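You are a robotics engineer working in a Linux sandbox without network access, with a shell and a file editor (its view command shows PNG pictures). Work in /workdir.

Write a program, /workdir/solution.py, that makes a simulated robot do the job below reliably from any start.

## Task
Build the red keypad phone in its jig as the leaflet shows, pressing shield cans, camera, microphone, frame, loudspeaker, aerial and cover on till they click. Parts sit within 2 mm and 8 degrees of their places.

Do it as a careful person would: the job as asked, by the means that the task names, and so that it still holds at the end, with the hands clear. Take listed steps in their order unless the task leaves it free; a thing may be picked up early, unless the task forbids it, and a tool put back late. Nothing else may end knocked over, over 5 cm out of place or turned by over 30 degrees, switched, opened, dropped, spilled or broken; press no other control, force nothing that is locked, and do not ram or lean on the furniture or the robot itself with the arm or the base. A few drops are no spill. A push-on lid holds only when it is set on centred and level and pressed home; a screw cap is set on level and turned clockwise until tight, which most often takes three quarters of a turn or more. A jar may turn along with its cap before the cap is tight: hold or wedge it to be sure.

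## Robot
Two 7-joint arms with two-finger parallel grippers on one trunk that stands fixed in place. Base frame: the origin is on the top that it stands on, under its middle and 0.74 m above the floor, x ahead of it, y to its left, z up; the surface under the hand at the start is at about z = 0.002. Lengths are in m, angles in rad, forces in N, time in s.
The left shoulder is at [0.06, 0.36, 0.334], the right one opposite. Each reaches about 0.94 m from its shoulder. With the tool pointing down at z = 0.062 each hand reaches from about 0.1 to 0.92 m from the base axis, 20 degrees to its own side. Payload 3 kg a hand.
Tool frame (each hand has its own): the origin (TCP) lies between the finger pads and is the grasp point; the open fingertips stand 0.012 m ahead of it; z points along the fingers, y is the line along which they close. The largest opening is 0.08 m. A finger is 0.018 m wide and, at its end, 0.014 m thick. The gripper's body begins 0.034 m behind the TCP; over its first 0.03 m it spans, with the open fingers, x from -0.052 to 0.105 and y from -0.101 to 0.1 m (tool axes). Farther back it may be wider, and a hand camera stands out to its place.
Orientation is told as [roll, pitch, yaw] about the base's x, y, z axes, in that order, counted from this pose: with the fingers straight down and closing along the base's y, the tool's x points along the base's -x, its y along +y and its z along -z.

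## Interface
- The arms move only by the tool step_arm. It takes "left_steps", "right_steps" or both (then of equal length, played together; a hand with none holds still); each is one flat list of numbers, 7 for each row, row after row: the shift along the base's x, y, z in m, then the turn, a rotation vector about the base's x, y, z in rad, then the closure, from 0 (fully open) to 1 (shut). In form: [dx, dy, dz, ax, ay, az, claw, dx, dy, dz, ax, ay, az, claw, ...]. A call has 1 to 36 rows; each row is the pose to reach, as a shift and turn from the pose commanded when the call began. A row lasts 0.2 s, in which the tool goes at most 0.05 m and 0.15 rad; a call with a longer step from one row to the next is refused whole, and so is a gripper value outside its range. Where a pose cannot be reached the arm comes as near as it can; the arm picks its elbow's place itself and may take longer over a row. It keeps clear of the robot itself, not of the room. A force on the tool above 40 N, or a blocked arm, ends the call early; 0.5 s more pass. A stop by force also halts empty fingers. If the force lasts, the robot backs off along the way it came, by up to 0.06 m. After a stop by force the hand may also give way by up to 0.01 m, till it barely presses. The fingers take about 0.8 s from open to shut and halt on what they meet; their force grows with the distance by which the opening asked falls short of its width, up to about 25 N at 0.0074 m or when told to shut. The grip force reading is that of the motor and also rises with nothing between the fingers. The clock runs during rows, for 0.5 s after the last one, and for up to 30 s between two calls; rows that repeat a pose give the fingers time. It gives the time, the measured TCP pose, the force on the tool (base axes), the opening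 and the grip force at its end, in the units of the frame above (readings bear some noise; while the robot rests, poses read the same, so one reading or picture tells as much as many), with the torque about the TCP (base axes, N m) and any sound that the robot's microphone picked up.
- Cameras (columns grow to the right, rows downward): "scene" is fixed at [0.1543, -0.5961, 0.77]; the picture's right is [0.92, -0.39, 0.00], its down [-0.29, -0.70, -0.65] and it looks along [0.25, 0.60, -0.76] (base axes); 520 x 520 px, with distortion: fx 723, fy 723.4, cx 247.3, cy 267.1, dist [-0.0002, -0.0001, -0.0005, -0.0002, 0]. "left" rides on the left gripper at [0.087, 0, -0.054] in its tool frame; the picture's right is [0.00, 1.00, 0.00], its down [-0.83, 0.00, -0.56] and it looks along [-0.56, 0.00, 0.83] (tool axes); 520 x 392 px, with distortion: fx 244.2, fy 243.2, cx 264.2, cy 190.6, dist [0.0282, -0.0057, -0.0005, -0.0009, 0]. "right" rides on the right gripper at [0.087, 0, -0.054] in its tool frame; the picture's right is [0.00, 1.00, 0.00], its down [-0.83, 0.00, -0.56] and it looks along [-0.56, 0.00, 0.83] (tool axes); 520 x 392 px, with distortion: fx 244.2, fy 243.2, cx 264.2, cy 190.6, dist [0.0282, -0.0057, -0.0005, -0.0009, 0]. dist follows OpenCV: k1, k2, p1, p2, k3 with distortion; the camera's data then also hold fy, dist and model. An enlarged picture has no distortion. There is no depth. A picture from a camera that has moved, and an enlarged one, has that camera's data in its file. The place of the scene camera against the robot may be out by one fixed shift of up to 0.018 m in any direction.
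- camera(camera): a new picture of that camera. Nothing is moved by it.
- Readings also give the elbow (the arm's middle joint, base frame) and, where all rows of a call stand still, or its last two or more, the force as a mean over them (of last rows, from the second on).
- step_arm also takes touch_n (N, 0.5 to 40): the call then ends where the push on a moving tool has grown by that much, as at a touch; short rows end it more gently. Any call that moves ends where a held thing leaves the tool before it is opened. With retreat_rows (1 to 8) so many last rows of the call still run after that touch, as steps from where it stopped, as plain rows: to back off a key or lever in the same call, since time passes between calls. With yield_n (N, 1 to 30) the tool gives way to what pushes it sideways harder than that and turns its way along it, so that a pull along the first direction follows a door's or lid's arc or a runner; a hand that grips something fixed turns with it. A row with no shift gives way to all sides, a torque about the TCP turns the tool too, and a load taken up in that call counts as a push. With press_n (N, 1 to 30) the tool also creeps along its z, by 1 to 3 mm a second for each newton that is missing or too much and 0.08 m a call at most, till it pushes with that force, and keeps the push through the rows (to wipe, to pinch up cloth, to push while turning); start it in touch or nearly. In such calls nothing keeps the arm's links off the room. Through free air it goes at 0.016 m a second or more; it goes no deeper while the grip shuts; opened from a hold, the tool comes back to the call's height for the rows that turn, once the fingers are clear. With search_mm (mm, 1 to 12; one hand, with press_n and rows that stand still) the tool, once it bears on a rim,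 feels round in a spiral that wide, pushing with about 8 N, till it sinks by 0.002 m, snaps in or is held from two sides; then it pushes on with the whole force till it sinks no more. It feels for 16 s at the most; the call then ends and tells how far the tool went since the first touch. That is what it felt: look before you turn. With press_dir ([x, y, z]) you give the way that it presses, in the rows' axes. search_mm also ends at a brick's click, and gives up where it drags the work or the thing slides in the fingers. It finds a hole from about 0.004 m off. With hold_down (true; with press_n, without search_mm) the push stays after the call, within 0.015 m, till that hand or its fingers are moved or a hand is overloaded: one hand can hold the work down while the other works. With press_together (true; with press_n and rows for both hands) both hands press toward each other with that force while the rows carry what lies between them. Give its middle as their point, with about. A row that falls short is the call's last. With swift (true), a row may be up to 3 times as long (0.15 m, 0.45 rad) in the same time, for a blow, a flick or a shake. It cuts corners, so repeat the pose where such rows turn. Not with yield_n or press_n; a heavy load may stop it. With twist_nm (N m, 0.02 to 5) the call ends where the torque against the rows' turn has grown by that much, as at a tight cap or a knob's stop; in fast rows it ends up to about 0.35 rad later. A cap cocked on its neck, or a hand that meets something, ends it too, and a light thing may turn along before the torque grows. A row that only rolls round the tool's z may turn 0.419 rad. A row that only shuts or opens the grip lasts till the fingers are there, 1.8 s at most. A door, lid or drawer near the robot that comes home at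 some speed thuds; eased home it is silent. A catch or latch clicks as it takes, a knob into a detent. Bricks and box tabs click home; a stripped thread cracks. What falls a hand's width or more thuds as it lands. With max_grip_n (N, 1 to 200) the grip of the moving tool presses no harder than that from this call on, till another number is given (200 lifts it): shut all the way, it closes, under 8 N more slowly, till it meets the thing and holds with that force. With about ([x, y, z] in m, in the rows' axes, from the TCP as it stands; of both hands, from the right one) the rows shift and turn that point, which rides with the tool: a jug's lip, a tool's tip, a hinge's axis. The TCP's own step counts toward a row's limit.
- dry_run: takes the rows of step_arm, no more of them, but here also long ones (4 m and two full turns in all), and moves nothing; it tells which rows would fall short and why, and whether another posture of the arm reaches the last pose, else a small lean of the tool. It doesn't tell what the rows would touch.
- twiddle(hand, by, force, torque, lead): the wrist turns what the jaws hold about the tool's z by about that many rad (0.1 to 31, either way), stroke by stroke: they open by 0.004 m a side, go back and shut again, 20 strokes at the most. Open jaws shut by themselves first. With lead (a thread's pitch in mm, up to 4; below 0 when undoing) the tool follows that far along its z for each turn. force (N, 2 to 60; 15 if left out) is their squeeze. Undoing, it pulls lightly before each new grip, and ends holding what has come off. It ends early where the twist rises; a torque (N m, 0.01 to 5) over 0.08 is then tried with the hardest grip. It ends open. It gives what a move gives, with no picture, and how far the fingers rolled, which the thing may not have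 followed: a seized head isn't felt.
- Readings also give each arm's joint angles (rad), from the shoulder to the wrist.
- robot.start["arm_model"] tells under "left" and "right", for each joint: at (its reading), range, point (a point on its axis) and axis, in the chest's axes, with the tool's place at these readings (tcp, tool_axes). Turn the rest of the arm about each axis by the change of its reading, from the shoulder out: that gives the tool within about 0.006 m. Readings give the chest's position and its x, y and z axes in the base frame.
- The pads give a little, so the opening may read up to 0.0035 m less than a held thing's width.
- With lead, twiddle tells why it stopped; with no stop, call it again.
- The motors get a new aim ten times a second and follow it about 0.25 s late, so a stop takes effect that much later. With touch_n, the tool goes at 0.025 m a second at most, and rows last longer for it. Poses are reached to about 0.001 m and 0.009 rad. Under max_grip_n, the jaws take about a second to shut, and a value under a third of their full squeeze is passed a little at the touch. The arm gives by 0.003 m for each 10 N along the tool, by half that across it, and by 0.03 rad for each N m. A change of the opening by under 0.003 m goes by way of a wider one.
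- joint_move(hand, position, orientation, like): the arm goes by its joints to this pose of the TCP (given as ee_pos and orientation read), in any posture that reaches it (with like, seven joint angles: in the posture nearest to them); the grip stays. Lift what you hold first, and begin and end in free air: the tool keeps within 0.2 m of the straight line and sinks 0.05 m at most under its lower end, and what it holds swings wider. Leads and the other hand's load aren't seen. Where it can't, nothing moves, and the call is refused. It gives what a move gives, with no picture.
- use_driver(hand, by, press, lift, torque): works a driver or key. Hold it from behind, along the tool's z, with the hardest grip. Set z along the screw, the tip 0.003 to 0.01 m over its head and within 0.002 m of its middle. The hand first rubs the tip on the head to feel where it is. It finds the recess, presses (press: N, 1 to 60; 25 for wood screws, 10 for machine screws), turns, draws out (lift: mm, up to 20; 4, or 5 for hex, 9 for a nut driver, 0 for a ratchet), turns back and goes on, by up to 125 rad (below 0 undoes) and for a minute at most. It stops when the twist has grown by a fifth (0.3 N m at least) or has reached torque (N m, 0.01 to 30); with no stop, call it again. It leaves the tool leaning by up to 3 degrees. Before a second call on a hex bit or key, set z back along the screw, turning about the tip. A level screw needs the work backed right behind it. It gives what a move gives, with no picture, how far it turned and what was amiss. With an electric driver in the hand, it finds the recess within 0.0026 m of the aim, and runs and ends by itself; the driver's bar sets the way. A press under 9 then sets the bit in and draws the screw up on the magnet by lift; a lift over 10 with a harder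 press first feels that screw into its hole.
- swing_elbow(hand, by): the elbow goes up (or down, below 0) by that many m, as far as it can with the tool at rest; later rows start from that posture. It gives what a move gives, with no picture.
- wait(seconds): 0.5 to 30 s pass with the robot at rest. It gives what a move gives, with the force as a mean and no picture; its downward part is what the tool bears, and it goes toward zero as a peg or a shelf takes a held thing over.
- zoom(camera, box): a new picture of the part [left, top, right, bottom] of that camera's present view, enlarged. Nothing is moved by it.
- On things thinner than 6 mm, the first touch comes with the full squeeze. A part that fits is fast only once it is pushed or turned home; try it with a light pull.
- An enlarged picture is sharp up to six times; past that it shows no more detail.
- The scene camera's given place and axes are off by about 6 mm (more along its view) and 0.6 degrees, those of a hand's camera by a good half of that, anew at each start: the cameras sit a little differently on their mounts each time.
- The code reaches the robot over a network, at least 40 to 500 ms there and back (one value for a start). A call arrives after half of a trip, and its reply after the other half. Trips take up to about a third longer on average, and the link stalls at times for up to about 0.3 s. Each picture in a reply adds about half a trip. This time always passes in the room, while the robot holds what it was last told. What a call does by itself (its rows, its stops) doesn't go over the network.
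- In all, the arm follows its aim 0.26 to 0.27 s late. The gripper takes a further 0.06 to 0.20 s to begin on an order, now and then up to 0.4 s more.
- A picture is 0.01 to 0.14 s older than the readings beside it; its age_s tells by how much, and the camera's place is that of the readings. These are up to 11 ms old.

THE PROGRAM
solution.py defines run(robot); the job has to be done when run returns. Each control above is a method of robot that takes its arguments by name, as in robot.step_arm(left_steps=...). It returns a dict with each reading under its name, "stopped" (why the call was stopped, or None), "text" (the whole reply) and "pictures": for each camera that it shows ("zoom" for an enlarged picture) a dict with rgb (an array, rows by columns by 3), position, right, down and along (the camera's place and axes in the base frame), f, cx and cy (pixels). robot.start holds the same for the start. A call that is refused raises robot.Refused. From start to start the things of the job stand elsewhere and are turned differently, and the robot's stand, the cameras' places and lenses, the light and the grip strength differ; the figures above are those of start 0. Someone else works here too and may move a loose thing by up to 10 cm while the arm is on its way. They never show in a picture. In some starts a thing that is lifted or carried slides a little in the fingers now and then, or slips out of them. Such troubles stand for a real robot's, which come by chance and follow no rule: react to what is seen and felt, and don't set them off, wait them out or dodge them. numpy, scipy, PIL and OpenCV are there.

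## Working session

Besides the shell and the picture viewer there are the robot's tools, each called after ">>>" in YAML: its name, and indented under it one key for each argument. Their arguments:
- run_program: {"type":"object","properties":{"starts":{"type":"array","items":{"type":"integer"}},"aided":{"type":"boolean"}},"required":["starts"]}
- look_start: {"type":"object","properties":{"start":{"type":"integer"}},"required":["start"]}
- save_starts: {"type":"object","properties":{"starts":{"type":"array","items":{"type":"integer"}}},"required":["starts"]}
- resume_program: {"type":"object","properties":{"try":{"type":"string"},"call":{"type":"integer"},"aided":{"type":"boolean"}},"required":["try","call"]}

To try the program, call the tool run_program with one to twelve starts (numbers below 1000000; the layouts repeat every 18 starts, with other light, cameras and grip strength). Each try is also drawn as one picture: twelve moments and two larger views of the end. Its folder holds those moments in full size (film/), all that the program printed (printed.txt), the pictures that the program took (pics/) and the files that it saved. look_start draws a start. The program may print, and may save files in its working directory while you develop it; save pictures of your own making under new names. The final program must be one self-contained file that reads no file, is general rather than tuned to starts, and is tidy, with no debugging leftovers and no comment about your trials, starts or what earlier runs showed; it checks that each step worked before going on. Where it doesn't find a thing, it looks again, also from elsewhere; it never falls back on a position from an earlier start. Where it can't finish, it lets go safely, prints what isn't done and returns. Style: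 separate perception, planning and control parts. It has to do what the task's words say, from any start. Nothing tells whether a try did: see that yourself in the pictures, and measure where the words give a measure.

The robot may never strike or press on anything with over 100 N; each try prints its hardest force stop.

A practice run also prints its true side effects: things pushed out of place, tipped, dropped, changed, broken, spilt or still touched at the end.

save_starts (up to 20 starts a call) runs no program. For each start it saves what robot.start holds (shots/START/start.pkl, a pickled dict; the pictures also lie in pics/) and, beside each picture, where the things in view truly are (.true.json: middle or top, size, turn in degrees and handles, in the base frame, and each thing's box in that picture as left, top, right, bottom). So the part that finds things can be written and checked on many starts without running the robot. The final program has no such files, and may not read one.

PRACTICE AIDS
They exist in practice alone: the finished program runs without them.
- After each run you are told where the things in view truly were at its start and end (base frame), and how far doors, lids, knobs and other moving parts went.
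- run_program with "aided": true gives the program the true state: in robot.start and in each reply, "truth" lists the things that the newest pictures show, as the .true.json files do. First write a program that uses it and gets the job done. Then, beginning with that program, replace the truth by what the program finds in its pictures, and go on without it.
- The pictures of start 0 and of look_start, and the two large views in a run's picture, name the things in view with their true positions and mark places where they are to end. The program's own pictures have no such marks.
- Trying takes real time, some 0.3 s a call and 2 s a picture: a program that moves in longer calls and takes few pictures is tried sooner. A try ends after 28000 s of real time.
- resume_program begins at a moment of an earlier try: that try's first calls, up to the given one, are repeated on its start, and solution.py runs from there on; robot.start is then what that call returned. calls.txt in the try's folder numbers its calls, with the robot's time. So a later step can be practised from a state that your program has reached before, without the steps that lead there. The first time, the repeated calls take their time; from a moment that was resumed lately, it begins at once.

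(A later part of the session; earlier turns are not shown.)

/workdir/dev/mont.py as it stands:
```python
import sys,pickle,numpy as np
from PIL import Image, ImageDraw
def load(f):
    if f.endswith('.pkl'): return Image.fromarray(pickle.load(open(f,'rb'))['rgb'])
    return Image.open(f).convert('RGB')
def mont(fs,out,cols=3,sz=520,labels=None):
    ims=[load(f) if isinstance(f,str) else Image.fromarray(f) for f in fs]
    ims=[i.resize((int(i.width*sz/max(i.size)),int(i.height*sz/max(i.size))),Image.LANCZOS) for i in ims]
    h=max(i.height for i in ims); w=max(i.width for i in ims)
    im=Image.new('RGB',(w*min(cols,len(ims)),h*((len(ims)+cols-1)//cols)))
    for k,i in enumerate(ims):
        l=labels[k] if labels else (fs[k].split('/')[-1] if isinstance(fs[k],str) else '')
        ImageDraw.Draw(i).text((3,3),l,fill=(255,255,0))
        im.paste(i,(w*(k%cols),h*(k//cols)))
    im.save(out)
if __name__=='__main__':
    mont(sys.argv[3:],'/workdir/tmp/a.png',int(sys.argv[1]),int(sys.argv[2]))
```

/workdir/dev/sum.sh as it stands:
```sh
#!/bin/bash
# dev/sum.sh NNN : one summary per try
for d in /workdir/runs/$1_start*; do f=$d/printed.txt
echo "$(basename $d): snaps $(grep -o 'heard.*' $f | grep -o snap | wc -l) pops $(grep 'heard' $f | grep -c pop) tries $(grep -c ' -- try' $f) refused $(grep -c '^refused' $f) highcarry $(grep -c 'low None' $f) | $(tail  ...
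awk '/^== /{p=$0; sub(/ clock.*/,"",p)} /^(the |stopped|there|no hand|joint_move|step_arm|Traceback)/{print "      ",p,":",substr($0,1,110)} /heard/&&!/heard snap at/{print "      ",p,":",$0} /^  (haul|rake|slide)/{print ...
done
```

>>> run_program:
  starts: [61,58,48,39,26,27]
  aided: true

```text
start 61: the program ran to its end; ended at 1351 s after 988 calls; force stops 0; side effects: none; picture: runs/057_start61/film.png
truly, at the start (base frame, m): front shell middle [0.424, 0.7, 0.006], turned 90.0 degrees; keypad middle [0.169, 0.523, 0.015], turned -113.0 degrees; display middle [0.205, 0.594, 0.015], turned -120.0 degrees; earpiece middle [0.364, 0.31, 0.015], turned -100.0 degrees; circuit board middle [0.242, 0.667, 0.015], turned -115.0 degrees; vibration motor middle [0.303, 0.227, 0.015], turned -100.0 degrees; earphone jack middle [0.296, 0.184, 0.016], turned -100.0 degrees; torch module middle [0.272, 0.328, 0.016], turned -100.0 degrees; sim card middle [0.25, 0.204, 0.013], turned -100.0 degrees; phone battery middle [0.438, 0.218, 0.006], turned 12.0 degrees; large shield can middle [0.142, 0.276, 0.001], turned 36.0 degrees; small shield can middle [0.348, 0.217, 0.012], turned -100.0 degrees; phone camera middle [0.341, 0.176, 0.016], turned -100.0 degrees; microphone middle [0.319, 0.321, 0.014], turned -100.0 degrees; inner frame middle [0.382, 0.562, 0.005], turned 15.0 degrees; round loudspeaker middle [0.312, 0.276, 0.016], turned -100.0 degrees
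truly, at the end (base frame, m): front shell middle [0.315, 0.42, 0.016], turned -90.0 degrees; earpiece middle [0.37, 0.42, 0.015], turned -90.0 degrees; circuit board middle [0.316, 0.42, 0.019], turned -90.0 degrees; vibration motor middle [0.335, 0.405, 0.024], turned -92.0 degrees; earphone jack middle [0.367, 0.436, 0.025], turned -90.0 degrees; phone battery middle [0.296, 0.42, 0.026], turned -90.0 degrees; small shield can middle [0.345, 0.406, 0.02], turned -89.0 degrees; phone camera middle [0.366, 0.42, 0.021], turned -91.0 degrees; microphone middle [0.263, 0.406, 0.02], turned -81.0 degrees; inner frame middle [0.315, 0.42, 0.022], turned -90.0 degrees; round loudspeaker middle [0.341, 0.428, 0.025], turned -90.0 degrees; back cover middle [0.315, 0.42, 0.025], turned -90.0 degrees
p [ 0.1   0.13 -0.  ] sup 0.85 F -0.2
   held [ 0.04 -0.01  0.55] [-1.1   0.11  0.32] sup 0.71 w 5.80
    low 1 floor 48
   held [ 0.   -0.01  0.06] [-0.32 -0.16 -0.29] sup 0.72 w 5.80
   release at [0.   0.   0.87] F 0.7
   host inner frame -0.57 -0.18 16.10 yaw -0.1 tilt 0.0
   host front shell -0.39 -0.61 10.00 yaw -0.0 tilt 0.0 sup 0.82 vis 0.17
   RESULT earphone jack [-0.22 -0.34  0.08] [0.89 0.72 0.  ] misfit 0.43 0.22 sup 0.88 like 1.00
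== battery clock 1212.5
 -- try battery true [438 218   6] yaw 12.0 tilt 0 call 880 real 932
  plan battery 438.47 217.71 2.00 yaw 11.9 tilt 0.0 direct ('left', 0, 'cost 4.7 open 45 turn 0', '0.00 0.00 15.60 yaw -90.0 tilt 0.0')
   steep 0.57 -0.07 0.07 -0.00 yaw 0.1 tilt 0.0
   found 438.31 217.81 2.32 yaw 12.1 tilt 0.6 sup 0.81 like 0.96
  plan battery 438.40 217.41 2.00 yaw 12.2 tilt 0.0 direct ('left', 0, 'cost 4.7 open 45 turn 0', '0.00 0.00 15.60 yaw -90.0 tilt 0.0')
   before grip [ 0.06  0.13 -0.  ] sup 0.82 F 0.2
   held [-0.02 -0.51 -0.46] [-0.05 -0.19 -0.09] sup 0.82 w 39.40
    low None floor 49
    low None floor 49
refused
refused
   held [0.06 0.54 0.44] [ 0.03  0.32 -0.39] sup 0.76 w 39.40
   release at [-0.  0.  0.] F 1.0
   host inner frame -0.40 0.19 16.10 yaw -0.2 tilt 0.0
   host front shell -0.45 -0.05 10.00 yaw 0.0 tilt 0.0 sup 0.88 vis 0.12
   RESULT battery [-0.1  -0.54 -0.09] [-0.22 -0.04  0.34] misfit 0.64 0.03 sup 0.71 like 0.94
== back cover clock 1261.9
 -- try back cover None call 916 real 971
  plan back cover 453.88 361.12 2.00 yaw -0.1 tilt 0.0 direct ('left', 0, 'cost 7.6 open 80 turn 0', '-10.50 0.00 16.30 yaw -90.0 tilt 0.0')
   steep 0.77 -0.51 0.12 -0.00 yaw -0.0 tilt 0.0
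   found 453.51 361.35 2.08 yaw -0.1 tilt 0.3 sup 0.92 like 0.98
  plan back cover 453.65 361.18 2.00 yaw -0.1 tilt 0.0 direct ('left', 0, 'cost 7.6 open 80 turn 0', '-10.50 0.00 16.30 yaw -90.0 tilt 0.0')
   before grip [-0.14 -0.04  0.  ] sup 0.91 F -0.4
   held [-0.45 -0.15 -0.21] [-0.12  0.59 -0.51] sup 0.80 w 53.90
    low None floor 50
    low 6 floor 50
   held [ 0.28 -0.41 -0.44] [-0.23  0.09  0.32] sup 0.86 w 53.90
   release at [ 0. -0.  0.] F 0.4
   RESULT back cover [ 0.38 -0.07  0.54] [0.04 1.14 0.21] misfit 0.61 1.12 sup 0.90 like 0.97
    press z 32.90 F -0.4
    press z 32.30 F 0.4
    press z 32.20 F 3.1
      heard snap at call 970 step_arm
    press z 31.10 F 2.8
   RESULT back cover [ 0.47  0.15 -0.22] [ 0.4  -0.02  0.36] misfit 0.70 0.23 sup 0.80 like 0.92
The phone is built.
clock 1351.1

start 58: the program ran to its end; ended at 901 s after 434 calls; force stops 0; side effects: none; picture: runs/057_start58/film.png
truly, at the start (base frame, m): front shell middle [0.452, 0.708, 0.006], turned 133.0 degrees; earpiece middle [0.193, 0.27, 0.015], turned -75.0 degrees; vibration motor middle [0.172, 0.169, 0.015], turned -75.0 degrees; earphone jack middle [0.183, 0.126, 0.016], turned -75.0 degrees; torch module middle [0.101, 0.248, 0.016], turned -75.0 degrees; sim card middle [0.133, 0.126, 0.013], turned -75.0 degrees; phone battery middle [0.443, 0.084, 0.006], turned -72.0 degrees; large shield can middle [0.144, 0.09, 0.006], turned -41.0 degrees; small shield can middle [0.217, 0.179, 0.012], turned -75.0 degrees; phone camera middle [0.227, 0.138, 0.016], turned -75.0 degrees; inner frame middle [0.38, 0.409, 0.005], turned 7.0 degrees; round loudspeaker middle [0.159, 0.217, 0.016], turned -75.0 degrees; aerial middle [0.117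, 0.188, 0.015], turned -75.0 degrees; back cover middle [0.398, 0.231, 0.008], turned -8.0 degrees; leaflet middle [0.552, 0.355, 0.135], turned -90.0 degrees; eyecup middle [0.435, -0.08, 0.012], turned -90.0 degrees
truly, at the end (base frame, m): front shell middle [0.265, 0.37, 0.016], turned -90.0 degrees; keypad middle [0.107, 0.477, 0.015], turned -98.0 degrees; display middle [0.283, 0.371, 0.015], turned -90.0 degrees; circuit board middle [0.138, 0.636, 0.015], turned -99.0 degrees; inner frame middle [0.38, 0.409, 0.005], turned 7.0 degrees; back cover middle [0.398, 0.231, 0.008], turned -8.0 degrees; focus bracket middle [0.31, -0.506, 0.025], turned -84.0 degrees
.53 478.76 13.10 yaw -98.8 tilt 0.0 aside None
   steep 0.78 0.68 0.74 -0.00 yaw 0.3 tilt 0.0
   found 106.64 477.57 12.29 yaw -98.4 tilt 0.9 sup 0.92 like 1.00
  haul None [11.72 29.78  0.  ]
  plan keypad 106.64 478.79 13.10 yaw -98.7 tilt 0.0 aside None
there is no way to grip the keypad
== keypad clock 677.7
 -- try keypad true [107 477  15] yaw -98.0 tilt 1 call 402 real 797
  plan keypad 106.64 478.79 13.10 yaw -98.7 tilt 0.0 aside None
   steep 0.78 0.56 0.76 -0.00 yaw 0.2 tilt 0.0
   found 106.91 477.81 12.57 yaw -98.4 tilt 0.9 sup 0.87 like 1.00
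  haul None [11.77 29.76  0.  ]
  plan keypad 106.75 478.50 13.10 yaw -98.8 tilt 0.0 aside None
there is no way to grip the keypad
== keypad clock 715.0
 -- try keypad true [107 477  15] yaw -98.0 tilt 1 call 408 real 886
  plan keypad 106.75 478.50 13.10 yaw -98.8 tilt 0.0 aside None
   steep 0.77 0.41 0.48 -0.00 yaw 0.3 tilt 0.0
   found 106.77 477.69 12.36 yaw -98.4 tilt 0.8 sup 0.91 like 1.00
  haul None [11.76 29.76  0.  ]
  plan keypad 106.86 478.89 13.10 yaw -98.8 tilt 0.0 aside None
there is no way to grip the keypad
== keypad clock 752.3
 -- try keypad true [107 477  15] yaw -98.0 tilt 1 call 414 real 970
  plan keypad 106.86 478.89 13.10 yaw -98.8 tilt 0.0 aside None
   steep 0.79 0.91 0.25 -0.00 yaw 0.3 tilt 0.0
   found 106.77 477.77 12.70 yaw -98.4 tilt 0.9 sup 0.91 like 1.00
  haul None [11.78 29.75  0.  ]
  plan keypad 106.81 478.45 13.10 yaw -98.7 tilt 0.0 aside None
there is no way to grip the keypad
== keypad clock 789.6
 -- try keypad true [107 477  15] yaw -98.0 tilt 1 call 420 real 1056
  plan keypad 106.81 478.45 13.10 yaw -98.7 tilt 0.0 aside None
   steep 0.77 0.33 0.50 -0.00 yaw 0.2 tilt 0.0
   found 106.83 477.72 12.49 yaw -98.4 tilt 0.9 sup 0.90 like 1.00
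  haul None [11.76 29.76  0.  ]
  plan keypad 106.76 478.59 13.10 yaw -98.7 tilt 0.0 aside None
there is no way to grip the keypad
== keypad clock 826.9
 -- try keypad true [107 477  15] yaw -98.0 tilt 1 call 426 real 1148
  plan keypad 106.76 478.59 13.10 yaw -98.7 tilt 0.0 aside None
   steep 0.78 0.52 0.68 -0.00 yaw 0.3 tilt 0.0
   found 106.74 477.52 12.27 yaw -98.3 tilt 0.7 sup 0.86 like 1.00
  haul None [11.73 29.77  0.  ]
  plan keypad 106.58 478.53 13.10 yaw -98.7 tilt 0.0 aside None
there is no way to grip the keypad
Not fitted: keypad, circuit board, small shield can, large shield can, microphone, camera, inner frame, aerial, vibration motor, loudspeaker, SIM card, torch, earphone jack, battery, back cover
clock 900.7

start 48: the program ran to its end; ended at 1470 s after 1064 calls; force stops 0; side effects: none; picture: runs/057_start48/film.png
truly, at the start (base frame, m): front shell middle [0.437, 0.563, 0.006], turned 0.0 degrees; keypad middle [0.228, 0.466, 0.015], turned -81.0 degrees; display middle [0.22, 0.545, 0.015], turned -88.0 degrees; earpiece middle [0.34, 0.245, 0.015], turned -86.0 degrees; circuit board middle [0.212, 0.627, 0.015], turned -82.0 degrees; vibration motor middle [0.3, 0.15, 0.015], turned -86.0 degrees; earphone jack middle [0.303, 0.106, 0.016], turned -86.0 degrees; torch module middle [0.246, 0.241, 0.016], turned -86.0 degrees; sim card middle [0.254, 0.115, 0.013], turned -86.0 degrees; phone battery middle [0.429, 0.096, 0.006], turned -30.0 degrees; large shield can middle [0.346, 0.367, 0.012], turned 101.0 degrees; small shield can middle [0.346, 0.151, 0.012], turned -86.0 degrees; phone camera middle [0.349, 0.109, 0.016], turned -86.0 degrees; microphone middle [0.294, 0.246, 0.014], turned -86.0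 degrees; inner frame middle [0.435, 0.413, 0.005], turned -13.0 degrees; round loudspeaker middle [0.297, 0.2, 0.016], turned -86.0 degrees
truly, at the end (base frame, m): front shell middle [0.315, 0.32, 0.016], turned -90.0 degrees; earpiece middle [0.369, 0.32, 0.015], turned -90.0 degrees; circuit board middle [0.314, 0.32, 0.019], turned -90.0 degrees; phone battery middle [0.296, 0.32, 0.026], turned -90.0 degrees; large shield can middle [0.343, 0.329, 0.02], turned 90.0 degrees; small shield can middle [0.344, 0.306, 0.02], turned -90.0 degrees; microphone middle [0.262, 0.306, 0.02], turned -72.0 degrees; inner frame middle [0.315, 0.32, 0.022], turned -90.0 degrees; round loudspeaker middle [0.341, 0.328, 0.025], turned -90.0 degrees; back cover middle [0.315, 0.32, 0.025], turned -90.0 degrees; microscope head middle [0.315, -0.435, 0.054], turned -6.0 degrees; focus bracket middle [0.36, -0.556, 0.025], turned -84.0 degrees
cost 0.8 open 12 turn 0', '0.00 0.00 14.80 yaw -90.0 tilt 0.0')
   before grip [ 0.4 -0.5 -0. ] sup 0.83 F -0.8
   held [ 0.26 -0.01  0.07] [ 1.58 -1.47  0.11] sup 0.82 w 6.00
    low 1 floor 48
   held [ 0.02 -0.01  0.01] [-0.17 -0.09  0.18] sup 0.85 w 6.00
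   release at [ 0.   -0.    0.25] F -0.3
   host inner frame 0.09 0.14 16.10 yaw -0.2 tilt 0.0
   host front shell 0.11 -0.21 10.00 yaw -0.3 tilt 0.0 sup 0.81 vis 0.17
   RESULT earphone jack [-0.05 -0.06  0.13] [ 0.79  1.42 -0.16] misfit 0.10 0.30 sup 0.85 like 0.99
== battery clock 1360.2
 -- try battery true [429  96   6] yaw -30.0 tilt 0 call 985 real 1030
  plan battery 429.33 95.63 2.00 yaw -30.2 tilt 0.0 direct ('right', 0, 'cost 2.9 open 45 turn 0', '0.00 0.00 15.60 yaw -90.0 tilt 0.0')
   steep 0.57 -0.30 -0.39 0.00 yaw -0.5 tilt 0.0
   found 429.06 95.51 2.42 yaw -30.5 tilt 1.0 sup 0.76 like 0.94
  plan battery 428.82 95.03 2.00 yaw -30.4 tilt 0.0 direct ('right', 0, 'cost 2.9 open 45 turn 0', '0.00 0.00 15.60 yaw -90.0 tilt 0.0')
   before grip [-0.03 -0.51 -0.  ] sup 0.77 F -1.2
   held [ 0.19 -0.06  0.03] [ 0.35 -0.1  -0.04] sup 0.77 w 39.60
    low 1 floor 49
   held [0.04 0.95 0.68] [ 0.35 -0.01  0.02] sup 0.78 w 39.60
   release at [0.   0.   0.41] F 0.5
   host inner frame -0.18 0.46 16.10 yaw -0.3 tilt 0.0
   host front shell -0.22 -0.77 10.00 yaw 0.1 tilt 0.0 sup 0.80 vis 0.14
   RESULT battery [ 0.02 -0.42  0.3 ] [ 0.24  0.56 -0.11] misfit 0.47 0.61 sup 0.80 like 0.94
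== back cover clock 1397.7
 -- try back cover None call 1018 real 1056
  plan back cover 453.86 258.45 2.00 yaw 5.6 tilt 0.0 direct ('right', 0, 'cost 4.5 open 80 turn 0', '-10.50 0.00 16.30 yaw 90.0 tilt 0.0')
   steep 0.63 -0.32 0.44 0.00 yaw -0.1 tilt 0.0
   found 453.62 258.69 2.54 yaw 5.4 tilt 0.8 sup 0.85 like 0.99
  plan back cover 453.60 259.05 2.00 yaw 5.5 tilt 0.0 direct ('right', 0, 'cost 4.5 open 80 turn 0', '-10.50 0.00 16.30 yaw 90.0 tilt 0.0')
   before grip [-0.48  0.21  0.  ] sup 0.74 F 0.4
   held [-0.16  0.04 -0.45] [-0.2  -0.13  0.53] sup 0.71 w 53.70
    low 1 floor 50
   held [-0.04  0.37 -0.46] [ 0.4   0.1  -0.05] sup 0.72 w 53.60
   release at [ 0. -0.  0.] F 0.5
   RESULT back cover [ 0.27 -0.03  0.82] [ 0.37  0.27 -0.11] misfit 0.37 1.34 sup 0.77 like 0.99
    press z 32.20 F 0.9
    press z 32.00 F 2.6
      heard snap at call 1055 step_arm
    press z 30.80 F 1.5
   RESULT back cover [ 0.34 -0.09  0.21] [-0.22  0.36 -0.35] misfit 0.59 0.61 sup 0.82 like 0.97
The phone is built.
clock 1469.7

start 39: the program ran to its end; ended at 1461 s after 1102 calls; force stops 0; side effects: none; picture: runs/057_start39/film.png
truly, at the start (base frame, m): front shell middle [0.453, 0.382, 0.006], turned 11.0 degrees; keypad middle [0.282, 0.15, 0.015], turned -60.0 degrees; display middle [0.245, 0.221, 0.015], turned -67.0 degrees; earpiece middle [0.302, -0.124, 0.015], turned -85.0 degrees; circuit board middle [0.208, 0.294, 0.015], turned -61.0 degrees; vibration motor middle [0.264, -0.22, 0.015], turned -85.0 degrees; earphone jack middle [0.267, -0.264, 0.016], turned -85.0 degrees; torch module middle [0.208, -0.13, 0.016], turned -85.0 degrees; sim card middle [0.218, -0.256, 0.013], turned -85.0 degrees; phone battery middle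 [0.152, -0.051, 0.004], turned 109.0 degrees; large shield can middle [0.473, 0.094, 0.007], turned -105.0 degrees; small shield can middle [0.31, -0.218, 0.012], turned -85.0 degrees; phone camera middle [0.313, -0.26, 0.016], turned -85.0 degrees; inner frame middle [0.469, 0.106, 0.005], turned -3.0 degrees; round loudspeaker middle [0.259, -0.17, 0.016], turned -85.0 degrees; aerial middle [0.213, -0.192, 0.015], turned -85.0 degrees
truly, at the end (base frame, m): front shell middle [0.315, 0.02, 0.016], turned -90.0 degrees; back cover middle [0.315, 0.02, 0.025], turned -90.0 degrees; microscope head middle [0.315, -0.735, 0.054], turned -6.0 degrees; gooseneck light middle [0.275, -0.454, 0.048], turned -90.0 degrees; microscope base middle [0.345, -0.595, 0.019], turned -90.0 degrees; pillar middle [0.395, -0.445, 0.086], turned -90.0 degrees; gooseneck light middle [0.335, -0.454, 0.048], turned -90.0 degrees
try battery true [152 -51   4] yaw 109.0 tilt 0 call 966 real 968
  plan battery 152.02 -51.11 2.00 yaw 109.1 tilt 0.0 direct ('left', 0, 'cost 8.5 open 45 turn 0', '0.00 0.00 15.60 yaw 90.0 tilt 0.0')
   steep 0.55 0.06 -0.63 -0.00 yaw -0.2 tilt 0.0
   found 151.31 -51.42 -0.40 yaw 108.9 tilt 0.4 sup 0.86 like 0.95
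  plan battery 151.87 -51.38 -0.00 yaw 109.2 tilt 0.0 direct ('left', 0, 'cost 10.2 open 45 turn 0', '0.00 2.96 17.09 yaw 90.0 tilt 17.2')
   before grip [-0.09  2.13  0.  ] sup 0.74 F 0.7
the battery has moved
== battery clock 1313.5
 -- try battery true [152 -51   4] yaw 109.0 tilt 0 call 985 real 984
  plan battery 151.87 -51.38 -0.00 yaw 109.2 tilt 0.0 direct ('left', 1, 'cost 12.3 open 60 turn 0', '0.00 0.00 15.60 yaw 0.0 tilt 0.0')
   steep 0.63 0.60 -0.03 -0.00 yaw -0.3 tilt 0.0
   found 151.82 -50.87 0.01 yaw 109.0 tilt 1.0 sup 0.84 like 0.95
  plan battery 151.80 -50.65 -0.00 yaw 109.2 tilt 0.0 direct ('left', 0, 'cost 8.7 open 45 turn 0', '0.00 0.00 15.60 yaw 90.0 tilt 0.0')
   before grip [-0.64  1.04 -0.  ] sup 0.78 F 0.0
   held [ 0.41  0.33 -0.16] [ 0.12 -0.26 -0.1 ] sup 0.77 w 39.30
    low 3 floor 49
   held [ 0.05 -0.88  0.61] [-0.01  0.35  0.39] sup 0.83 w 39.30
   release at [0. 0. 0.] F -0.3
   host inner frame 0.44 -0.60 16.10 yaw -0.4 tilt 0.0
   host front shell 0.51 0.28 10.00 yaw -0.1 tilt 0.0 sup 0.78 vis 0.17
   RESULT battery [-0.04  0.37  0.75] [-0.1  -0.23 -0.07] misfit 0.40 0.88 sup 0.84 like 0.96
== back cover clock 1379.8
 -- try back cover None call 1039 real 1032
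  plan back cover 394.60 -175.75 2.00 yaw -6.0 tilt 0.0 direct ('left', 0, 'cost 0.3 open 59 turn 0', '0.00 0.00 16.30 yaw -90.0 tilt 0.0')
   steep 0.76 0.09 -0.15 0.00 yaw -0.1 tilt 0.0
   found 394.72 -175.77 1.77 yaw -6.0 tilt 0.4 sup 0.91 like 0.99
  plan back cover 394.80 -175.69 2.00 yaw -6.1 tilt 0.0 direct ('left', 0, 'cost 0.3 open 59 turn 0', '0.00 0.00 16.30 yaw -90.0 tilt 0.0')
   before grip [ 0.03 -0.27  0.  ] sup 0.91 F 0.1
   held [ 0.41 -0.04 -0.11] [-0.15 -0.08  0.36] sup 0.82 w 53.40
    low 1 floor 50
   held [-0.26 -0.47 -0.49] [-0.03  0.45 -0.11] sup 0.79 w 53.40
   release at [-0.  0.  0.] F 0.5
   RESULT back cover [ 0.1  -0.84  0.45] [-0.07  0.74 -0.29] misfit 1.02 0.87 sup 0.73 like 0.91
    press z 32.20 F 0.0
    press z 31.90 F 3.2
      heard snap at call 1094 step_arm
    press z 30.90 F 3.0
   RESULT back cover [ 0.05 -0.23 -0.15] [-0.26  0.25 -0.41] misfit 0.47 0.25 sup 0.85 like 0.97
The phone is built.
clock 1460.5

start 26: the program ran to its end; ended at 842 s after 380 calls; force stops 0; side effects: none; picture: runs/057_start26/film.png
truly, at the start (base frame, m): front shell middle [0.418, 0.218, 0.006], turned -159.0 degrees; keypad middle [0.249, 0.144, 0.015], turned -77.0 degrees; display middle [0.235, 0.223, 0.015], turned -84.0 degrees; earpiece middle [0.322, -0.087, 0.015], turned -90.0 degrees; circuit board middle [0.221, 0.304, 0.015], turned -78.0 degrees; vibration motor middle [0.277, -0.179, 0.015], turned -90.0 degrees; earphone jack middle [0.277, -0.223, 0.016], turned -90.0 degrees; torch module middle [0.228, -0.085, 0.016], turned -90.0 degrees; sim card middle [0.229, -0.211, 0.013], turned -90.0 degrees; phone battery middle [0.429, -0.207, 0.006], turned -78.0 degrees; large shield can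 middle [0.189, 0.149, 0.007], turned -142.0 degrees; small shield can middle [0.323, -0.181, 0.012], turned -90.0 degrees; phone camera middle [0.323, -0.223, 0.016], turned -90.0 degrees; inner frame middle [0.446, -0.096, 0.005], turned 7.0 degrees; round loudspeaker middle [0.277, -0.129, 0.016], turned -90.0 degrees; aerial middle [0.229, -0.147, 0.015], turned -90.0 degrees
truly, at the end (base frame, m): front shell middle [0.315, 0.02, 0.016], turned -90.0 degrees; keypad middle [0.277, 0.021, 0.014], turned -90.0 degrees; display middle [0.332, 0.02, 0.015], turned -91.0 degrees; earpiece middle [0.37, 0.02, 0.015], turned -90.0 degrees; circuit board middle [0.31, 0.076, 0.011], turned -90.0 degrees; vibration motor middle [0.277, -0.179, 0.015], turned -90.0 degrees; earphone jack middle [0.277, -0.223, 0.016], turned -90.0 degrees; torch module middle [0.228, -0.085, 0.016], turned -90.0 degrees; sim card middle [0.229, -0.211, 0.013], turned -90.0 degrees; phone battery middle [0.429, -0.207, 0.006], turned -78.0 degrees; large shield can middle [0.189, 0.149, 0.007], turned -142.0 degrees; small shield can middle [0.323, -0.181, 0.012], turned -90.0 degrees; phone camera middle [0.323, -0.223, 0.016], turned -90.0 degrees; inner frame middle [0.446, -0.096, 0.005], turned 7.0 degrees; round loudspeaker middle [0.277, -0.129, 0.016], turned -90.0 degrees; aerial middle [0.229, -0.147, 0.015], turned -90.0 degrees
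plan circuit board 310.29 75.55 9.53 yaw -90.0 tilt 17.4 aside None
   steep 0.62 0.17 0.20 -0.05 yaw 0.0 tilt 0.0
   found 310.49 75.45 9.66 yaw -90.0 tilt 17.5 sup 0.89 like 0.93
  plan circuit board 310.49 75.45 9.66 yaw -90.0 tilt 17.5 aside None
there is no way to grip the circuit board
== circuit board clock 665.7
 -- try circuit board true [310  76  11] yaw -90.0 tilt 17 call 347 real 682
  plan circuit board 310.49 75.45 9.66 yaw -90.0 tilt 17.5 aside None
   steep 0.64 0.09 -0.11 -0.03 yaw 0.0 tilt 0.0
   found 310.43 75.40 9.48 yaw -90.1 tilt 17.5 sup 0.89 like 0.93
  plan circuit board 310.43 75.40 9.48 yaw -90.1 tilt 17.5 aside None
there is no way to grip the circuit board
== circuit board clock 694.9
 -- try circuit board true [310  76  11] yaw -90.0 tilt 17 call 353 real 720
  plan circuit board 310.43 75.40 9.48 yaw -90.1 tilt 17.5 aside None
   steep 0.64 0.08 0.06 -0.02 yaw 0.0 tilt 0.0
   found 310.51 75.32 9.34 yaw -90.1 tilt 17.4 sup 0.89 like 0.95
  plan circuit board 310.51 75.32 9.34 yaw -90.1 tilt 17.4 aside None
there is no way to grip the circuit board
== circuit board clock 723.8
 -- try circuit board true [310  76  11] yaw -90.0 tilt 17 call 359 real 756
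  plan circuit board 310.51 75.32 9.34 yaw -90.1 tilt 17.4 aside None
   steep 0.63 -0.06 -0.10 0.02 yaw 0.0 tilt 0.0
   found 310.39 75.34 9.43 yaw -90.1 tilt 17.4 sup 0.89 like 0.93
  plan circuit board 310.39 75.34 9.43 yaw -90.1 tilt 17.4 aside None
there is no way to grip the circuit board
== circuit board clock 752.8
 -- try circuit board true [310  76  11] yaw -90.0 tilt 17 call 365 real 794
  plan circuit board 310.39 75.34 9.43 yaw -90.1 tilt 17.4 aside None
   steep 0.62 0.01 0.13 -0.00 yaw -0.0 tilt 0.0
   found 310.53 75.31 9.44 yaw -90.1 tilt 17.4 sup 0.90 like 0.94
  plan circuit board 310.53 75.31 9.44 yaw -90.1 tilt 17.4 aside None
there is no way to grip the circuit board
== circuit board clock 782.8
 -- try circuit board true [310  76  11] yaw -90.0 tilt 17 call 371 real 831
  plan circuit board 310.53 75.31 9.44 yaw -90.1 tilt 17.4 aside None
   steep 0.63 0.04 -0.19 -0.01 yaw 0.0 tilt 0.0
   found 310.34 75.34 9.30 yaw -90.1 tilt 17.3 sup 0.89 like 0.93
  plan circuit board 310.34 75.34 9.30 yaw -90.1 tilt 17.3 aside None
there is no way to grip the circuit board
Not fitted: circuit board, small shield can, large shield can, microphone, camera, inner frame, aerial, vibration motor, loudspeaker, SIM card, torch, earphone jack, battery, back cover
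clock 842.2

start 27: the program ran to its end; ended at 1171 s after 1000 calls; force stops 0; side effects: none; picture: runs/057_start27/film.png
truly, at the start (base frame, m): front shell middle [0.509, 0.274, 0.006], turned 5.0 degrees; keypad middle [0.323, 0.147, 0.015], turned -73.0 degrees; display middle [0.304, 0.224, 0.015], turned -80.0 degrees; earpiece middle [0.227, -0.075, 0.015], turned -54.0 degrees; circuit board middle [0.284, 0.304, 0.015], turned -74.0 degrees; vibration motor middle [0.243, -0.177, 0.015], turned -54.0 degrees; earphone jack middle [0.269, -0.213, 0.016], turned -54.0 degrees; torch module middle [0.149, -0.129, 0.016], turned -54.0 degrees; sim card middle [0.223, -0.231, 0.013], turned -54.0 degrees; phone battery middle [0.394, -0.245, 0.006], turned 41.0 degrees; large shield can middle [0.496, 0.057, 0.01], turned -57.0 degrees; small shield can middle [0.282, -0.152, 0.012], turned -54.0 degrees; phone camera middle [0.306, -0.186, 0.016], turned -54.0 degrees; microphone middle [0.187, -0.099, 0.014], turned -54.0 degrees; inner frame middle [0.485, 0.1, 0.005], turned -5.0 degrees; round loudspeaker middle [0.214, -0.136, 0.016], turned -54.0 degrees
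truly, at the end (base frame, m): front shell middle [0.315, 0.02, 0.016], turned -90.0 degrees; large shield can middle [0.344, 0.029, 0.02], turned -90.0 degrees; inner frame middle [0.315, 0.02, 0.022], turned -90.0 degrees; back cover middle [0.315, 0.02, 0.025], turned -90.0 degrees; pillar middle [0.395, -0.445, 0.086], turned -90.0 degrees; gooseneck light middle [0.335, -0.453, 0.048], turned -90.0 degrees; gooseneck light middle [0.275, -0.453, 0.048], turned -90.0 degrees; peg rack middle [0.335, -0.445, 0.013], turned -90.0 degrees; clamp knob middle [0.365, -0.35, 0.014], turned -90.0 degrees; eyecup middle [0.485, -0.43, 0.012], turned -90.0 degrees; eyecup middle [0.485, -0.505, 0.012], turned -90.0 degrees; stage plate middle [0.275, -0.35, 0.006], turned -90.0 degrees; microscope base middle [0.345, -0.595, 0.019], turned -90.0 degrees
.2 open 12 turn 0', '0.00 0.00 14.80 yaw -90.0 tilt 0.0')
   before grip [ 0.41 -0.31 -0.  ] sup 0.83 F -1.0
   held [ 0.06 -0.    0.17] [ 1.32  1.03 -3.54] sup 0.66 w 6.20
    low 2 floor 48
   held [-0.4  -0.04  0.04] [ 0.31  0.86 -0.45] sup 0.69 w 6.20
   release at [-0.   0.   0.4] F 1.7
   host inner frame 0.22 0.20 16.10 yaw 0.4 tilt 0.0
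   host front shell 0.27 -0.23 10.00 yaw -0.2 tilt 0.0 sup 0.80 vis 0.18
   RESULT earphone jack [-0.07 -0.29  0.05] [0.6  0.49 0.57] misfit 0.36 0.15 sup 0.90 like 1.00
== battery clock 1063.7
 -- try battery true [ 394 -245    6] yaw 41.0 tilt 0 call 907 real 842
  plan battery 393.21 -244.45 2.00 yaw 41.5 tilt 0.0 direct ('left', 0, 'cost 0.7 open 45 turn 0', '0.00 0.00 15.60 yaw 90.0 tilt 0.0')
   steep 0.59 -0.18 -0.13 -0.00 yaw -0.1 tilt 0.0
   found 393.09 -244.69 1.83 yaw 41.4 tilt 0.4 sup 0.75 like 0.92
  plan battery 393.02 -244.75 2.00 yaw 41.3 tilt 0.0 direct ('left', 0, 'cost 0.6 open 45 turn 0', '0.00 0.00 15.60 yaw 90.0 tilt 0.0')
   before grip [0.58 0.44 0.  ] sup 0.70 F -0.4
   held [-0.58  0.21 -0.02] [ 0.4  -0.52 -0.17] sup 0.77 w 39.60
    low None floor 49
    low 1 floor 49
   held [-0.01 -0.85  0.72] [-0.31  0.76  0.41] sup 0.84 w 39.60
   release at [-0.   -0.    0.43] F 0.0
   host inner frame 0.13 -0.81 16.10 yaw 0.2 tilt 0.0
   host front shell 0.15 -0.36 10.00 yaw -0.3 tilt 0.0 sup 0.80 vis 0.16
   RESULT battery [-0.    0.48  0.84] [0.02 0.36 0.09] misfit 0.51 0.98 sup 0.84 like 0.95
== back cover clock 1112.0
 -- try back cover None call 949 real 883
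  plan back cover 473.61 -48.55 2.00 yaw 15.7 tilt 0.0 direct ('left', 0, 'cost 1.5 open 59 turn 0', '0.00 0.00 16.30 yaw -90.0 tilt 0.0')
   steep 0.73 -0.17 -0.48 0.00 yaw -0.1 tilt 0.0
   found 473.72 -48.86 1.97 yaw 15.6 tilt 0.4 sup 0.90 like 0.99
  plan back cover 473.86 -48.86 2.00 yaw 15.6 tilt 0.0 direct ('left', 0, 'cost 1.5 open 59 turn 0', '0.00 0.00 16.30 yaw -90.0 tilt 0.0')
   before grip [-0.12 -0.35  0.  ] sup 0.88 F -0.6
   held [ 0.75 -0.01  0.03] [-0.04  0.01  0.2 ] sup 0.85 w 53.60
    low 1 floor 50
   held [-0.17 -0.16 -0.18] [-0.13  0.41  0.04] sup 0.83 w 53.60
   release at [0. 0. 0.] F 0.1
   RESULT back cover [0.16 0.1  0.53] [0.14 1.12 0.38] misfit 0.50 1.20 sup 0.89 like 0.95
    press z 32.20 F 0.2
    press z 31.90 F 2.1
      heard snap at call 990 step_arm
    press z 31.20 F 2.4
   RESULT back cover [-0.39 -0.07  0.02] [-0.4   0.3   0.02] misfit 0.37 0.58 sup 0.83 like 0.94
The phone is built.
clock 1171.3
```

```bash
cd /workdir; dev/sum.sh 057 6 | cut -c1-150; for f in runs/04*/printed.txt runs/05*/printed.txt; do awk -v f=$f '/ -- try/{ if(s){print substr(f,6,12), $0; s=0} } /^      stopped.*left the tool/{s=1}' $f; done | sed 's/ call.*//' 
```

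```text
057_start26: snaps 0 pops 0 tries 20 refused 0 highcarry 0 | Not fitted: circuit board, small shield can, large shield can, microphone, camera, inner 
      1        == circuit board : stopped (right hand): the held thing left the tool; the commanded pose is now the measured one
      1        == circuit board : the circuit board has not gone into its place
     14        == circuit board : there is no way to grip the circuit board
057_start27: snaps 8 pops 0 tries 20 refused 2 highcarry 3 | The phone is built. clock 1171.3 
      1        == inner frame : the inner frame has moved
057_start39: snaps 8 pops 0 tries 23 refused 0 highcarry 1 | The phone is built. clock 1460.5 
      1        == large shield can :   slide to 469.20 86.04 5.80 yaw -156.7 tilt 0.0
      1        == large shield can :   slide to 468.44 84.37 5.80 yaw -158.6 tilt 0.0
      1        == battery : the battery has moved
057_start48: snaps 8 pops 0 tries 21 refused 0 highcarry 2 | The phone is built. clock 1469.7 
      1        == display : the display has moved
057_start58: snaps 0 pops 0 tries 20 refused 0 highcarry 1 | Not fitted: keypad, circuit board, small shield can, large shield can, microphone, camera
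      1        == earpiece :   haul None [  5.62 -31.5    0.  ]
      1        == keypad :   haul None [11.79 29.75  0.  ]
      1        == keypad : the keypad has moved
      1        == keypad :   haul None [12.05 29.64  0.  ]
      1        == keypad : the keypad has moved
      1        == keypad :   haul None [11.73 29.77  0.  ]
057_start61: snaps 8 pops 0 tries 22 refused 10 highcarry 5 | The phone is built. clock 1351.1 
      1        == large shield can :   rake ('left', '146.45 252.28 16.45 yaw -3.6 tilt 45.8')
      1        == large shield can :   rake ('left', '133.50 232.79 16.27 yaw -22.9 tilt 49.3')
      1        == large shield can :   rake ('left', '131.31 211.54 16.27 yaw -6.4 tilt 49.3')
040_start1/p  -- try earpiece true [370  20  15] yaw -91.0 tilt 0
040_start14/  -- try display true [348  99   4] yaw 108.0 tilt 180
040_start15/  -- try front shell true [301  77  19] yaw -89.0 tilt 2
041_start7/p  -- try front shell true [427 498  12] yaw -47.0 tilt 5
041_start9/p  -- try large shield can true [404  31   9] yaw 178.0 tilt 28
045_start10/  -- try battery true [202 -19   5] yaw -91.0 tilt 3
045_start7/p  -- try front shell true [441 476  13] yaw -84.0 tilt 7
047_start7/p  -- try front shell true [390 500  16] yaw -9.0 tilt 6
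047_start7/p  -- try display true [293 512   4] yaw -104.0 tilt 0
054_start14/  -- try inner frame true [446 138   5] yaw 173.0 tilt 0
054_start14/  -- try battery true [301  14  28] yaw -84.0 tilt 1
054_start22/  -- try keypad true [235 395  22] yaw -90.0 tilt 7
054_start25/  -- try keypad true [189 513  13] yaw -110.0 tilt 14
057_start26/  -- try circuit board true [310  76  11] yaw -90.0 tilt 17
```

```bash
cd /workdir; cat dev/lib.py | cut -c1-200; cat tmp/t8.py; awk '/^== microphone/{p=1} /^== camera/{p=0} p' runs/057_start48/printed.txt | cut -c1-170; ls runs/057_start48/*micro*
```

```text
import glob,pickle,sys,time
for f in sorted(glob.glob('/workdir/src/[a-z]_*.py')): exec(compile(open(f).read(),f,'exec'))
from PIL import Image
sys.path.insert(0,'/workdir/dev')
from mont import mont
np.set_printoptions(suppress=True,linewidth=170,precision=2)
D=np.radians
def eye0():
    e=Eye(); e.mount=NOMINAL_MOUNT@pose((.78,.56,-4.66),np.array([-1.54,-3.38,2.88])/1000); return e
def loadview(f,eye,bias=(-1.04,-.63,-.15,1.08e-3,.69e-3,-.21e-3)):
    p=pickle.load(open(f,'rb')); C=np.eye(4); C[:3,:3]=Rotation.from_matrix(np.array([p['right'],p['down'],p['along']]).T).as_matrix(); C[:3,3]=np.array(p['position'])*1000
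    b=np.array(bias); C[:3,:3]=pose(turn=-b[3:])[:3,:3]@C[:3,:3]; C[:3,3]-=b[:3]
    v=View(p,eye,C@inverse(NOMINAL_MOUNT),1000*p.get('width',.08)); v.name=f.split('/')[-1]; return v
def rgb(v,g=1): return (255*(np.clip(np.exp(v.image)-20,0,255)/255)**(1/g)).astype('u1')
def overlay(v,items,g=1,cover=()):
    im=rgb(v,g).copy()
    for m,T in items:
        t=Trace(m,T,v,.6,cover); o,w=t.nearest(.25)
        for u,wi in zip(t.pixels,w): cv2.circle(im,(int(u[0]*16),int(u[1]*16)),18,(0,255,0) if wi>.4 else (255,0,255),-1,cv2.LINE_AA,4)
    return im
def desc(T): return '%.2f %.2f %.2f yaw %.1f tilt %.1f'%(*T[:3,3],np.degrees(yaw_of(T)),np.degrees(tilt_of(T)))
def loadv2(f,eye):
    p=pickle.load(open(f,'rb')); v=View(p,eye,p['tool'],1000*p['width']); v.name=f.split('/')[-1]; return v
def ortho(v,T,x0,x1,y0,y1,z,res=.1):
    g=np.mgrid[y1:y0:-res,x0:x1:res]; P=apply(T,np.dstack([g[1],g[0],np.full(g[0].shape,z)])); px=v.project(P)
    ok=np.all((px>0)&(px<PICTURE-1),-1); return v.sample(px),ok
def log(*a,**k): print(*a,**k)
NAMES={'front shell':'shell','keypad':'keypad','display':'display','earpiece':'earpiece','circuit board':'board','vibration motor':'motor','earphone jack':'jack','torch module':'torch','sim card':'sim
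def survey(k):
    s=pickle.load(open(f'/workdir/surveys/{k}.pkl','rb')); eyes={'left':Eye(),'right':Eye()}
    s['V']=[]
    for st in s['st']:
        e=eyes[st['side']]; e.balance(st['views'][4]['rgb']); s['V'].append([View(d,e,d['tool'],1000*d['width']) for d in st['views']])
    return s
def sheet_rgb(sh,g=1): 
    im=np.clip(np.exp(sh.image)-20,0,255)*sh.valid[...,None]; return np.ascontiguousarray(np.uint8(255*(im/255)**(1/g)).transpose(1,0,2)[::-1,::-1])
def truth_poses(s):
    out={}
    for n,t in s['truth'].items():
        if n in NAMES: out[NAMES[n]]=flat(t['centre'][0]*1000,t['centre'][1]*1000,t['foot_top_z'][0]*1000,D(t['yaw']))
    return out
M=dict(shell=shell_model(),earpiece=earpiece_model(),display=display_model(),keypad=keypad_model(),board=board_model(),scan=can_model(15,13,2.6),lcan=can_model(24,20,2.6),microphone=microphone_model()
SHORT=dict(zip(['front shell','earpiece','display','keypad','circuit board','small shield can','large shield can','microphone','camera','inner frame','aerial','vibration motor','loudspeaker','SIM card
def keep(*a,**k): pass
def kept(f):
    d=pickle.load(open(f,'rb')); vs=[]
    for v in d['views']:
        e=Eye(); e.mount=v['mount']; e.focal_gain=v['gain']; vs.append(View(dict(v,rgb=cv2.imdecode(v['jpg'],1)),e,v['tool'],v['opening']))
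    d['views']=vs; return d
exec(open('/workdir/dev/lib.py').read())
ims=[]
for f in sys.argv[1:]:
    d=kept(glob.glob(f)[0]); n=[k for k in SHORT if k.replace(' ','_') in glob.glob(f)[0]][0]
    for v in d['views']: ims.append(overlay(v,[(M[SHORT[n]],d['result'])] if 'result' in d and 'held' not in f else []))
mont(ims,'tmp/a.png',4,390)
== microphone clock 784.6
 -- try microphone true [294 246  14] yaw -86.0 tilt 0 call 519 real 621
  plan microphone 293.97 245.89 13.10 yaw -86.0 tilt 0.0 direct ('right', 0, 'cost 3.6 open 12 turn 0', '0.00 5.00 12.30 yaw -90.0 tilt 0.0')
   steep 0.82 0.01 -0.03 0.00 yaw -1.0 tilt 0.0
   found 294.16 245.94 13.91 yaw -86.9 tilt 4.3 sup 0.89 like 0.99
  plan microphone 293.34 245.97 13.10 yaw -86.4 tilt 0.0 direct ('right', 0, 'cost 2.1 open 12 turn 0', '0.00 5.00 12.30 yaw -90.0 tilt 0.0')
   before grip [ 0.12 -0.37 -0.  ] sup 0.88 F 0.2
   held [ 0.09 -0.01  1.4 ] [0.32 4.29 4.75] sup 0.87 w 6.20
    low 1 floor 38
   held [-0.01  0.   -0.  ] [ 0.16  1.39 -0.9 ] sup 0.86 w 6.20
   release at [0.   0.   2.87] F -0.7
   host circuit board 0.29 -0.29 15.00 yaw 0.2 tilt 0.0
   host front shell 0.20 0.33 10.00 yaw -0.1 tilt 0.0 sup 0.75 vis 0.27
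   RESULT microphone [-0.09  0.04  1.65] [ 2.72 -0.12 19.5 ] misfit 0.86 1.84 sup 0.84 like 1.00
    press z 22.70 F -0.8
    press z 21.90 F 0.5
      heard snap at call 565 step_arm
    press z 20.60 F 0.0
   host circuit board 0.18 -0.43 15.00 yaw 0.1 tilt 0.0
   host front shell 0.35 0.20 10.00 yaw -0.3 tilt 0.0 sup 0.77 vis 0.28
   RESULT microphone [0.19 0.09 0.36] [ 0.04 -0.41 18.59] misfit 0.95 0.38 sup 0.80 like 0.99
runs/057_start48/044_found_microphone.pkl
runs/057_start48/045_held_microphone.pkl
runs/057_start48/046_held_microphone.pkl
runs/057_start48/047_set_microphone.pkl
runs/057_start48/048_set_microphone.pkl
```

```bash
cd /workdir; python tmp/t8.py runs/057_start48/044_found_microphone.pkl runs/057_start48/045_held_microphone.pkl runs/057_start48/046_held_microphone.pkl runs/057_start48/048_set_microphone.pkl; for f in runs/04[0157]*/printed.txt runs/05[457]*/printed.txt; do awk -v f=$f '/^== /{p=($2=="microphone")} p&&/^  plan micro/{g=$0; sub(/.*turn/,"",g)} p&&/^   held/{h=$0; gsub(/[][]/," ",h); split(h,a," "); r=r" h"a[7]" w"$NF} p&&/release at/{r=r" rel "$(NF-2)} p&&/RESULT/{h=$0; gsub(/[][]/," ",h); split(h,a," "); r=r" YAW "a[8]} END{if(r) print substr(f,6,12), g, r}' $f; done | cut -c1-170
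```

```text
040_start12/  270', '0.00 5.00 12.59 yaw -90.0 tilt 0.0')  h-8.05 w6.20 h0.71 w6.20 rel 4.03] YAW 8.44 h0.92 w6.60 h-0.52 w6.60 rel 1.95] YAW -0.86 YAW -1.86
040_start15/  0', '0.00 5.00 12.30 yaw 90.0 tilt 0.0')  h-5.55 w6.50 h3.2 w6.50 rel 3.52] YAW -3.6 YAW -2.87
040_start3/p  0', '0.00 5.00 12.30 yaw 90.0 tilt 0.0')  h-4.74 w6.60 h1.97 w6.60 rel 3.04] YAW 2.51 YAW 2.38
041_start2/p  0', '0.00 5.00 12.30 yaw 90.0 tilt 0.0')  h1.64 w6.10 h2.09 w6.10 rel 2.62] YAW -1.82 YAW -2.19
041_start5/p  0', '0.00 5.00 12.30 yaw -90.0 tilt 0.0')  h-4.09 w6.10 h0.31 w6.10 rel 2.06] YAW 4.62 YAW 4.55
041_start6/p  0', '0.00 5.00 12.30 yaw 90.0 tilt 0.0')  h-7.86 w6.40 h2.05 w6.40 rel 3.24] YAW 7.2 YAW 6.57
041_start8/p  0', '0.00 5.00 12.30 yaw 90.0 tilt 0.0')  h2.27 w6.50 h-1.03 w6.50 rel 2.77] YAW -2.66 YAW -2.39
041_start9/p  0', '0.00 5.00 12.30 yaw 90.0 tilt 0.0')  h3.47 w6.10 h-13.49 w6.30 rel 3.08] YAW 11.4 YAW 11.01
045_start1/p  0', '0.00 5.00 12.30 yaw -90.0 tilt 0.0')  h3.48 w6.30 h1.1 w6.30 rel 2.53] YAW -5.41 YAW -4.67
045_start10/  0', '0.00 5.00 12.30 yaw -90.0 tilt 0.0')  h6.53 w6.60 h0.66 w6.60 rel 2.97] YAW -6.49 YAW -6.7
045_start11/  0', '0.00 5.00 12.30 yaw 90.0 tilt 0.0')  h-5.2 w6.30 h-1.59 w6.30 rel 1.6] YAW 5.8 YAW 5.85
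045_start5/p  0', '0.00 -5.00 12.30 yaw 90.0 tilt 0.0')  h1.75 w6.20 h-1. w6.20 rel 2.52] YAW 2.85 YAW 2.74
047_start13/  0', '0.00 5.00 12.30 yaw 90.0 tilt 0.0')  h-0.64 w6.00 h-1.22 w6.00 rel 1.25] YAW 2.04 YAW 1.7
047_start16/  0', '0.00 5.00 12.30 yaw -90.0 tilt 0.0')  h4.26 w6.30 h0.77 w6.30 rel 2.97] YAW -4.19 YAW -4.14
047_start17/  0', '0.00 5.00 12.30 yaw -90.0 tilt 0.0')  h0.27 w6.20 h2.55 w6.20 rel 3.37] YAW -1.78 YAW -0.55
047_start4/p  270', '-0.00 -2.96 13.79 yaw -90.0 tilt 17.2')  h0.79 w6.20 h0.92 w6.20 rel 1.56] YAW -1.42 YAW -0.55
047_start6/p  0', '0.00 -5.00 12.30 yaw -90.0 tilt 0.0')  h-1.51 w6.30 h-1.46 w6.40 rel 2.15] YAW 4.76 YAW 4.78
054_start14/  0', '0.00 5.00 12.60 yaw 90.0 tilt 0.0')  h-2.21 w6.40 h-1.17 w6.40 rel 0.79] YAW 2.72 YAW 4.16
054_start18/  0', '0.00 5.00 12.30 yaw -90.0 tilt 0.0')  h0.36 w6.50 h-1.52 w6.50 rel 2.15] YAW 3.32 YAW 2.88
054_start19/  0', '0.00 5.00 12.30 yaw -90.0 tilt 0.0')  h2.47 w6.10 h-0.08 w6.10 rel 2.05] YAW -0.2 YAW -1.62
054_start20/  0', '0.00 5.00 12.30 yaw -90.0 tilt 0.0')  h2.39 w6.20 h0.55 w6.20 rel 2.8] YAW 6.51 YAW 6.02
054_start22/  270', '-0.00 -2.96 13.79 yaw -90.0 tilt 17.2')  h-9.74 w6.20 h0.1 w6.20 rel 3.61] YAW 12.54 YAW 10.93
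054_start25/  0', '0.00 5.00 12.30 yaw -90.0 tilt 0.0')  h-4.67 w6.20 h0.59 w6.20 rel 2.44] YAW 4.34 YAW 4.51
055_start23/  0', '0.00 5.00 12.30 yaw 90.0 tilt 0.0')  h3.55 w6.40 h-1.97 w6.40 rel 2.68] YAW 0.01 YAW 0.45
055_start24/  0', '0.00 5.00 12.30 yaw 90.0 tilt 0.0')  h3.36 w6.60 h-2.24 w6.60 rel 2.33] YAW -1.82 YAW -1.86
055_start40/  270', '-0.00 -2.96 13.79 yaw -90.0 tilt 17.2')  h8.06 w6.00 h-4.92 w6.00 rel 7.75] YAW -2. YAW -1.49
055_start43/  0', '0.00 5.00 12.30 yaw -90.0 tilt 0.0')  h-9.76 w6.20 h0.96 w6.20 rel 3.52] YAW 10.18 YAW 8.32
057_start27/  0', '0.00 5.00 12.30 yaw -90.0 tilt 0.0')  h6.34 w6.70 h0.17 w6.70 rel 2.43] YAW -4.83 YAW -4.75
057_start39/  0', '0.00 5.00 12.30 yaw 90.0 tilt 0.0')  h-12.55 w6.40 h6.02 w6.40 rel 2.62] YAW 9.35 YAW 8.94
057_start48/  0', '0.00 5.00 12.30 yaw -90.0 tilt 0.0')  h4.75 w6.20 h-0.9 w6.20 rel 2.87] YAW 19.5 YAW 18.59
057_start61/  0', '0.00 5.00 12.30 yaw -90.0 tilt 0.0')  h-5.08 w6.20 h-2.26 w6.20 rel 1.83] YAW 10.37 YAW 10.13
```

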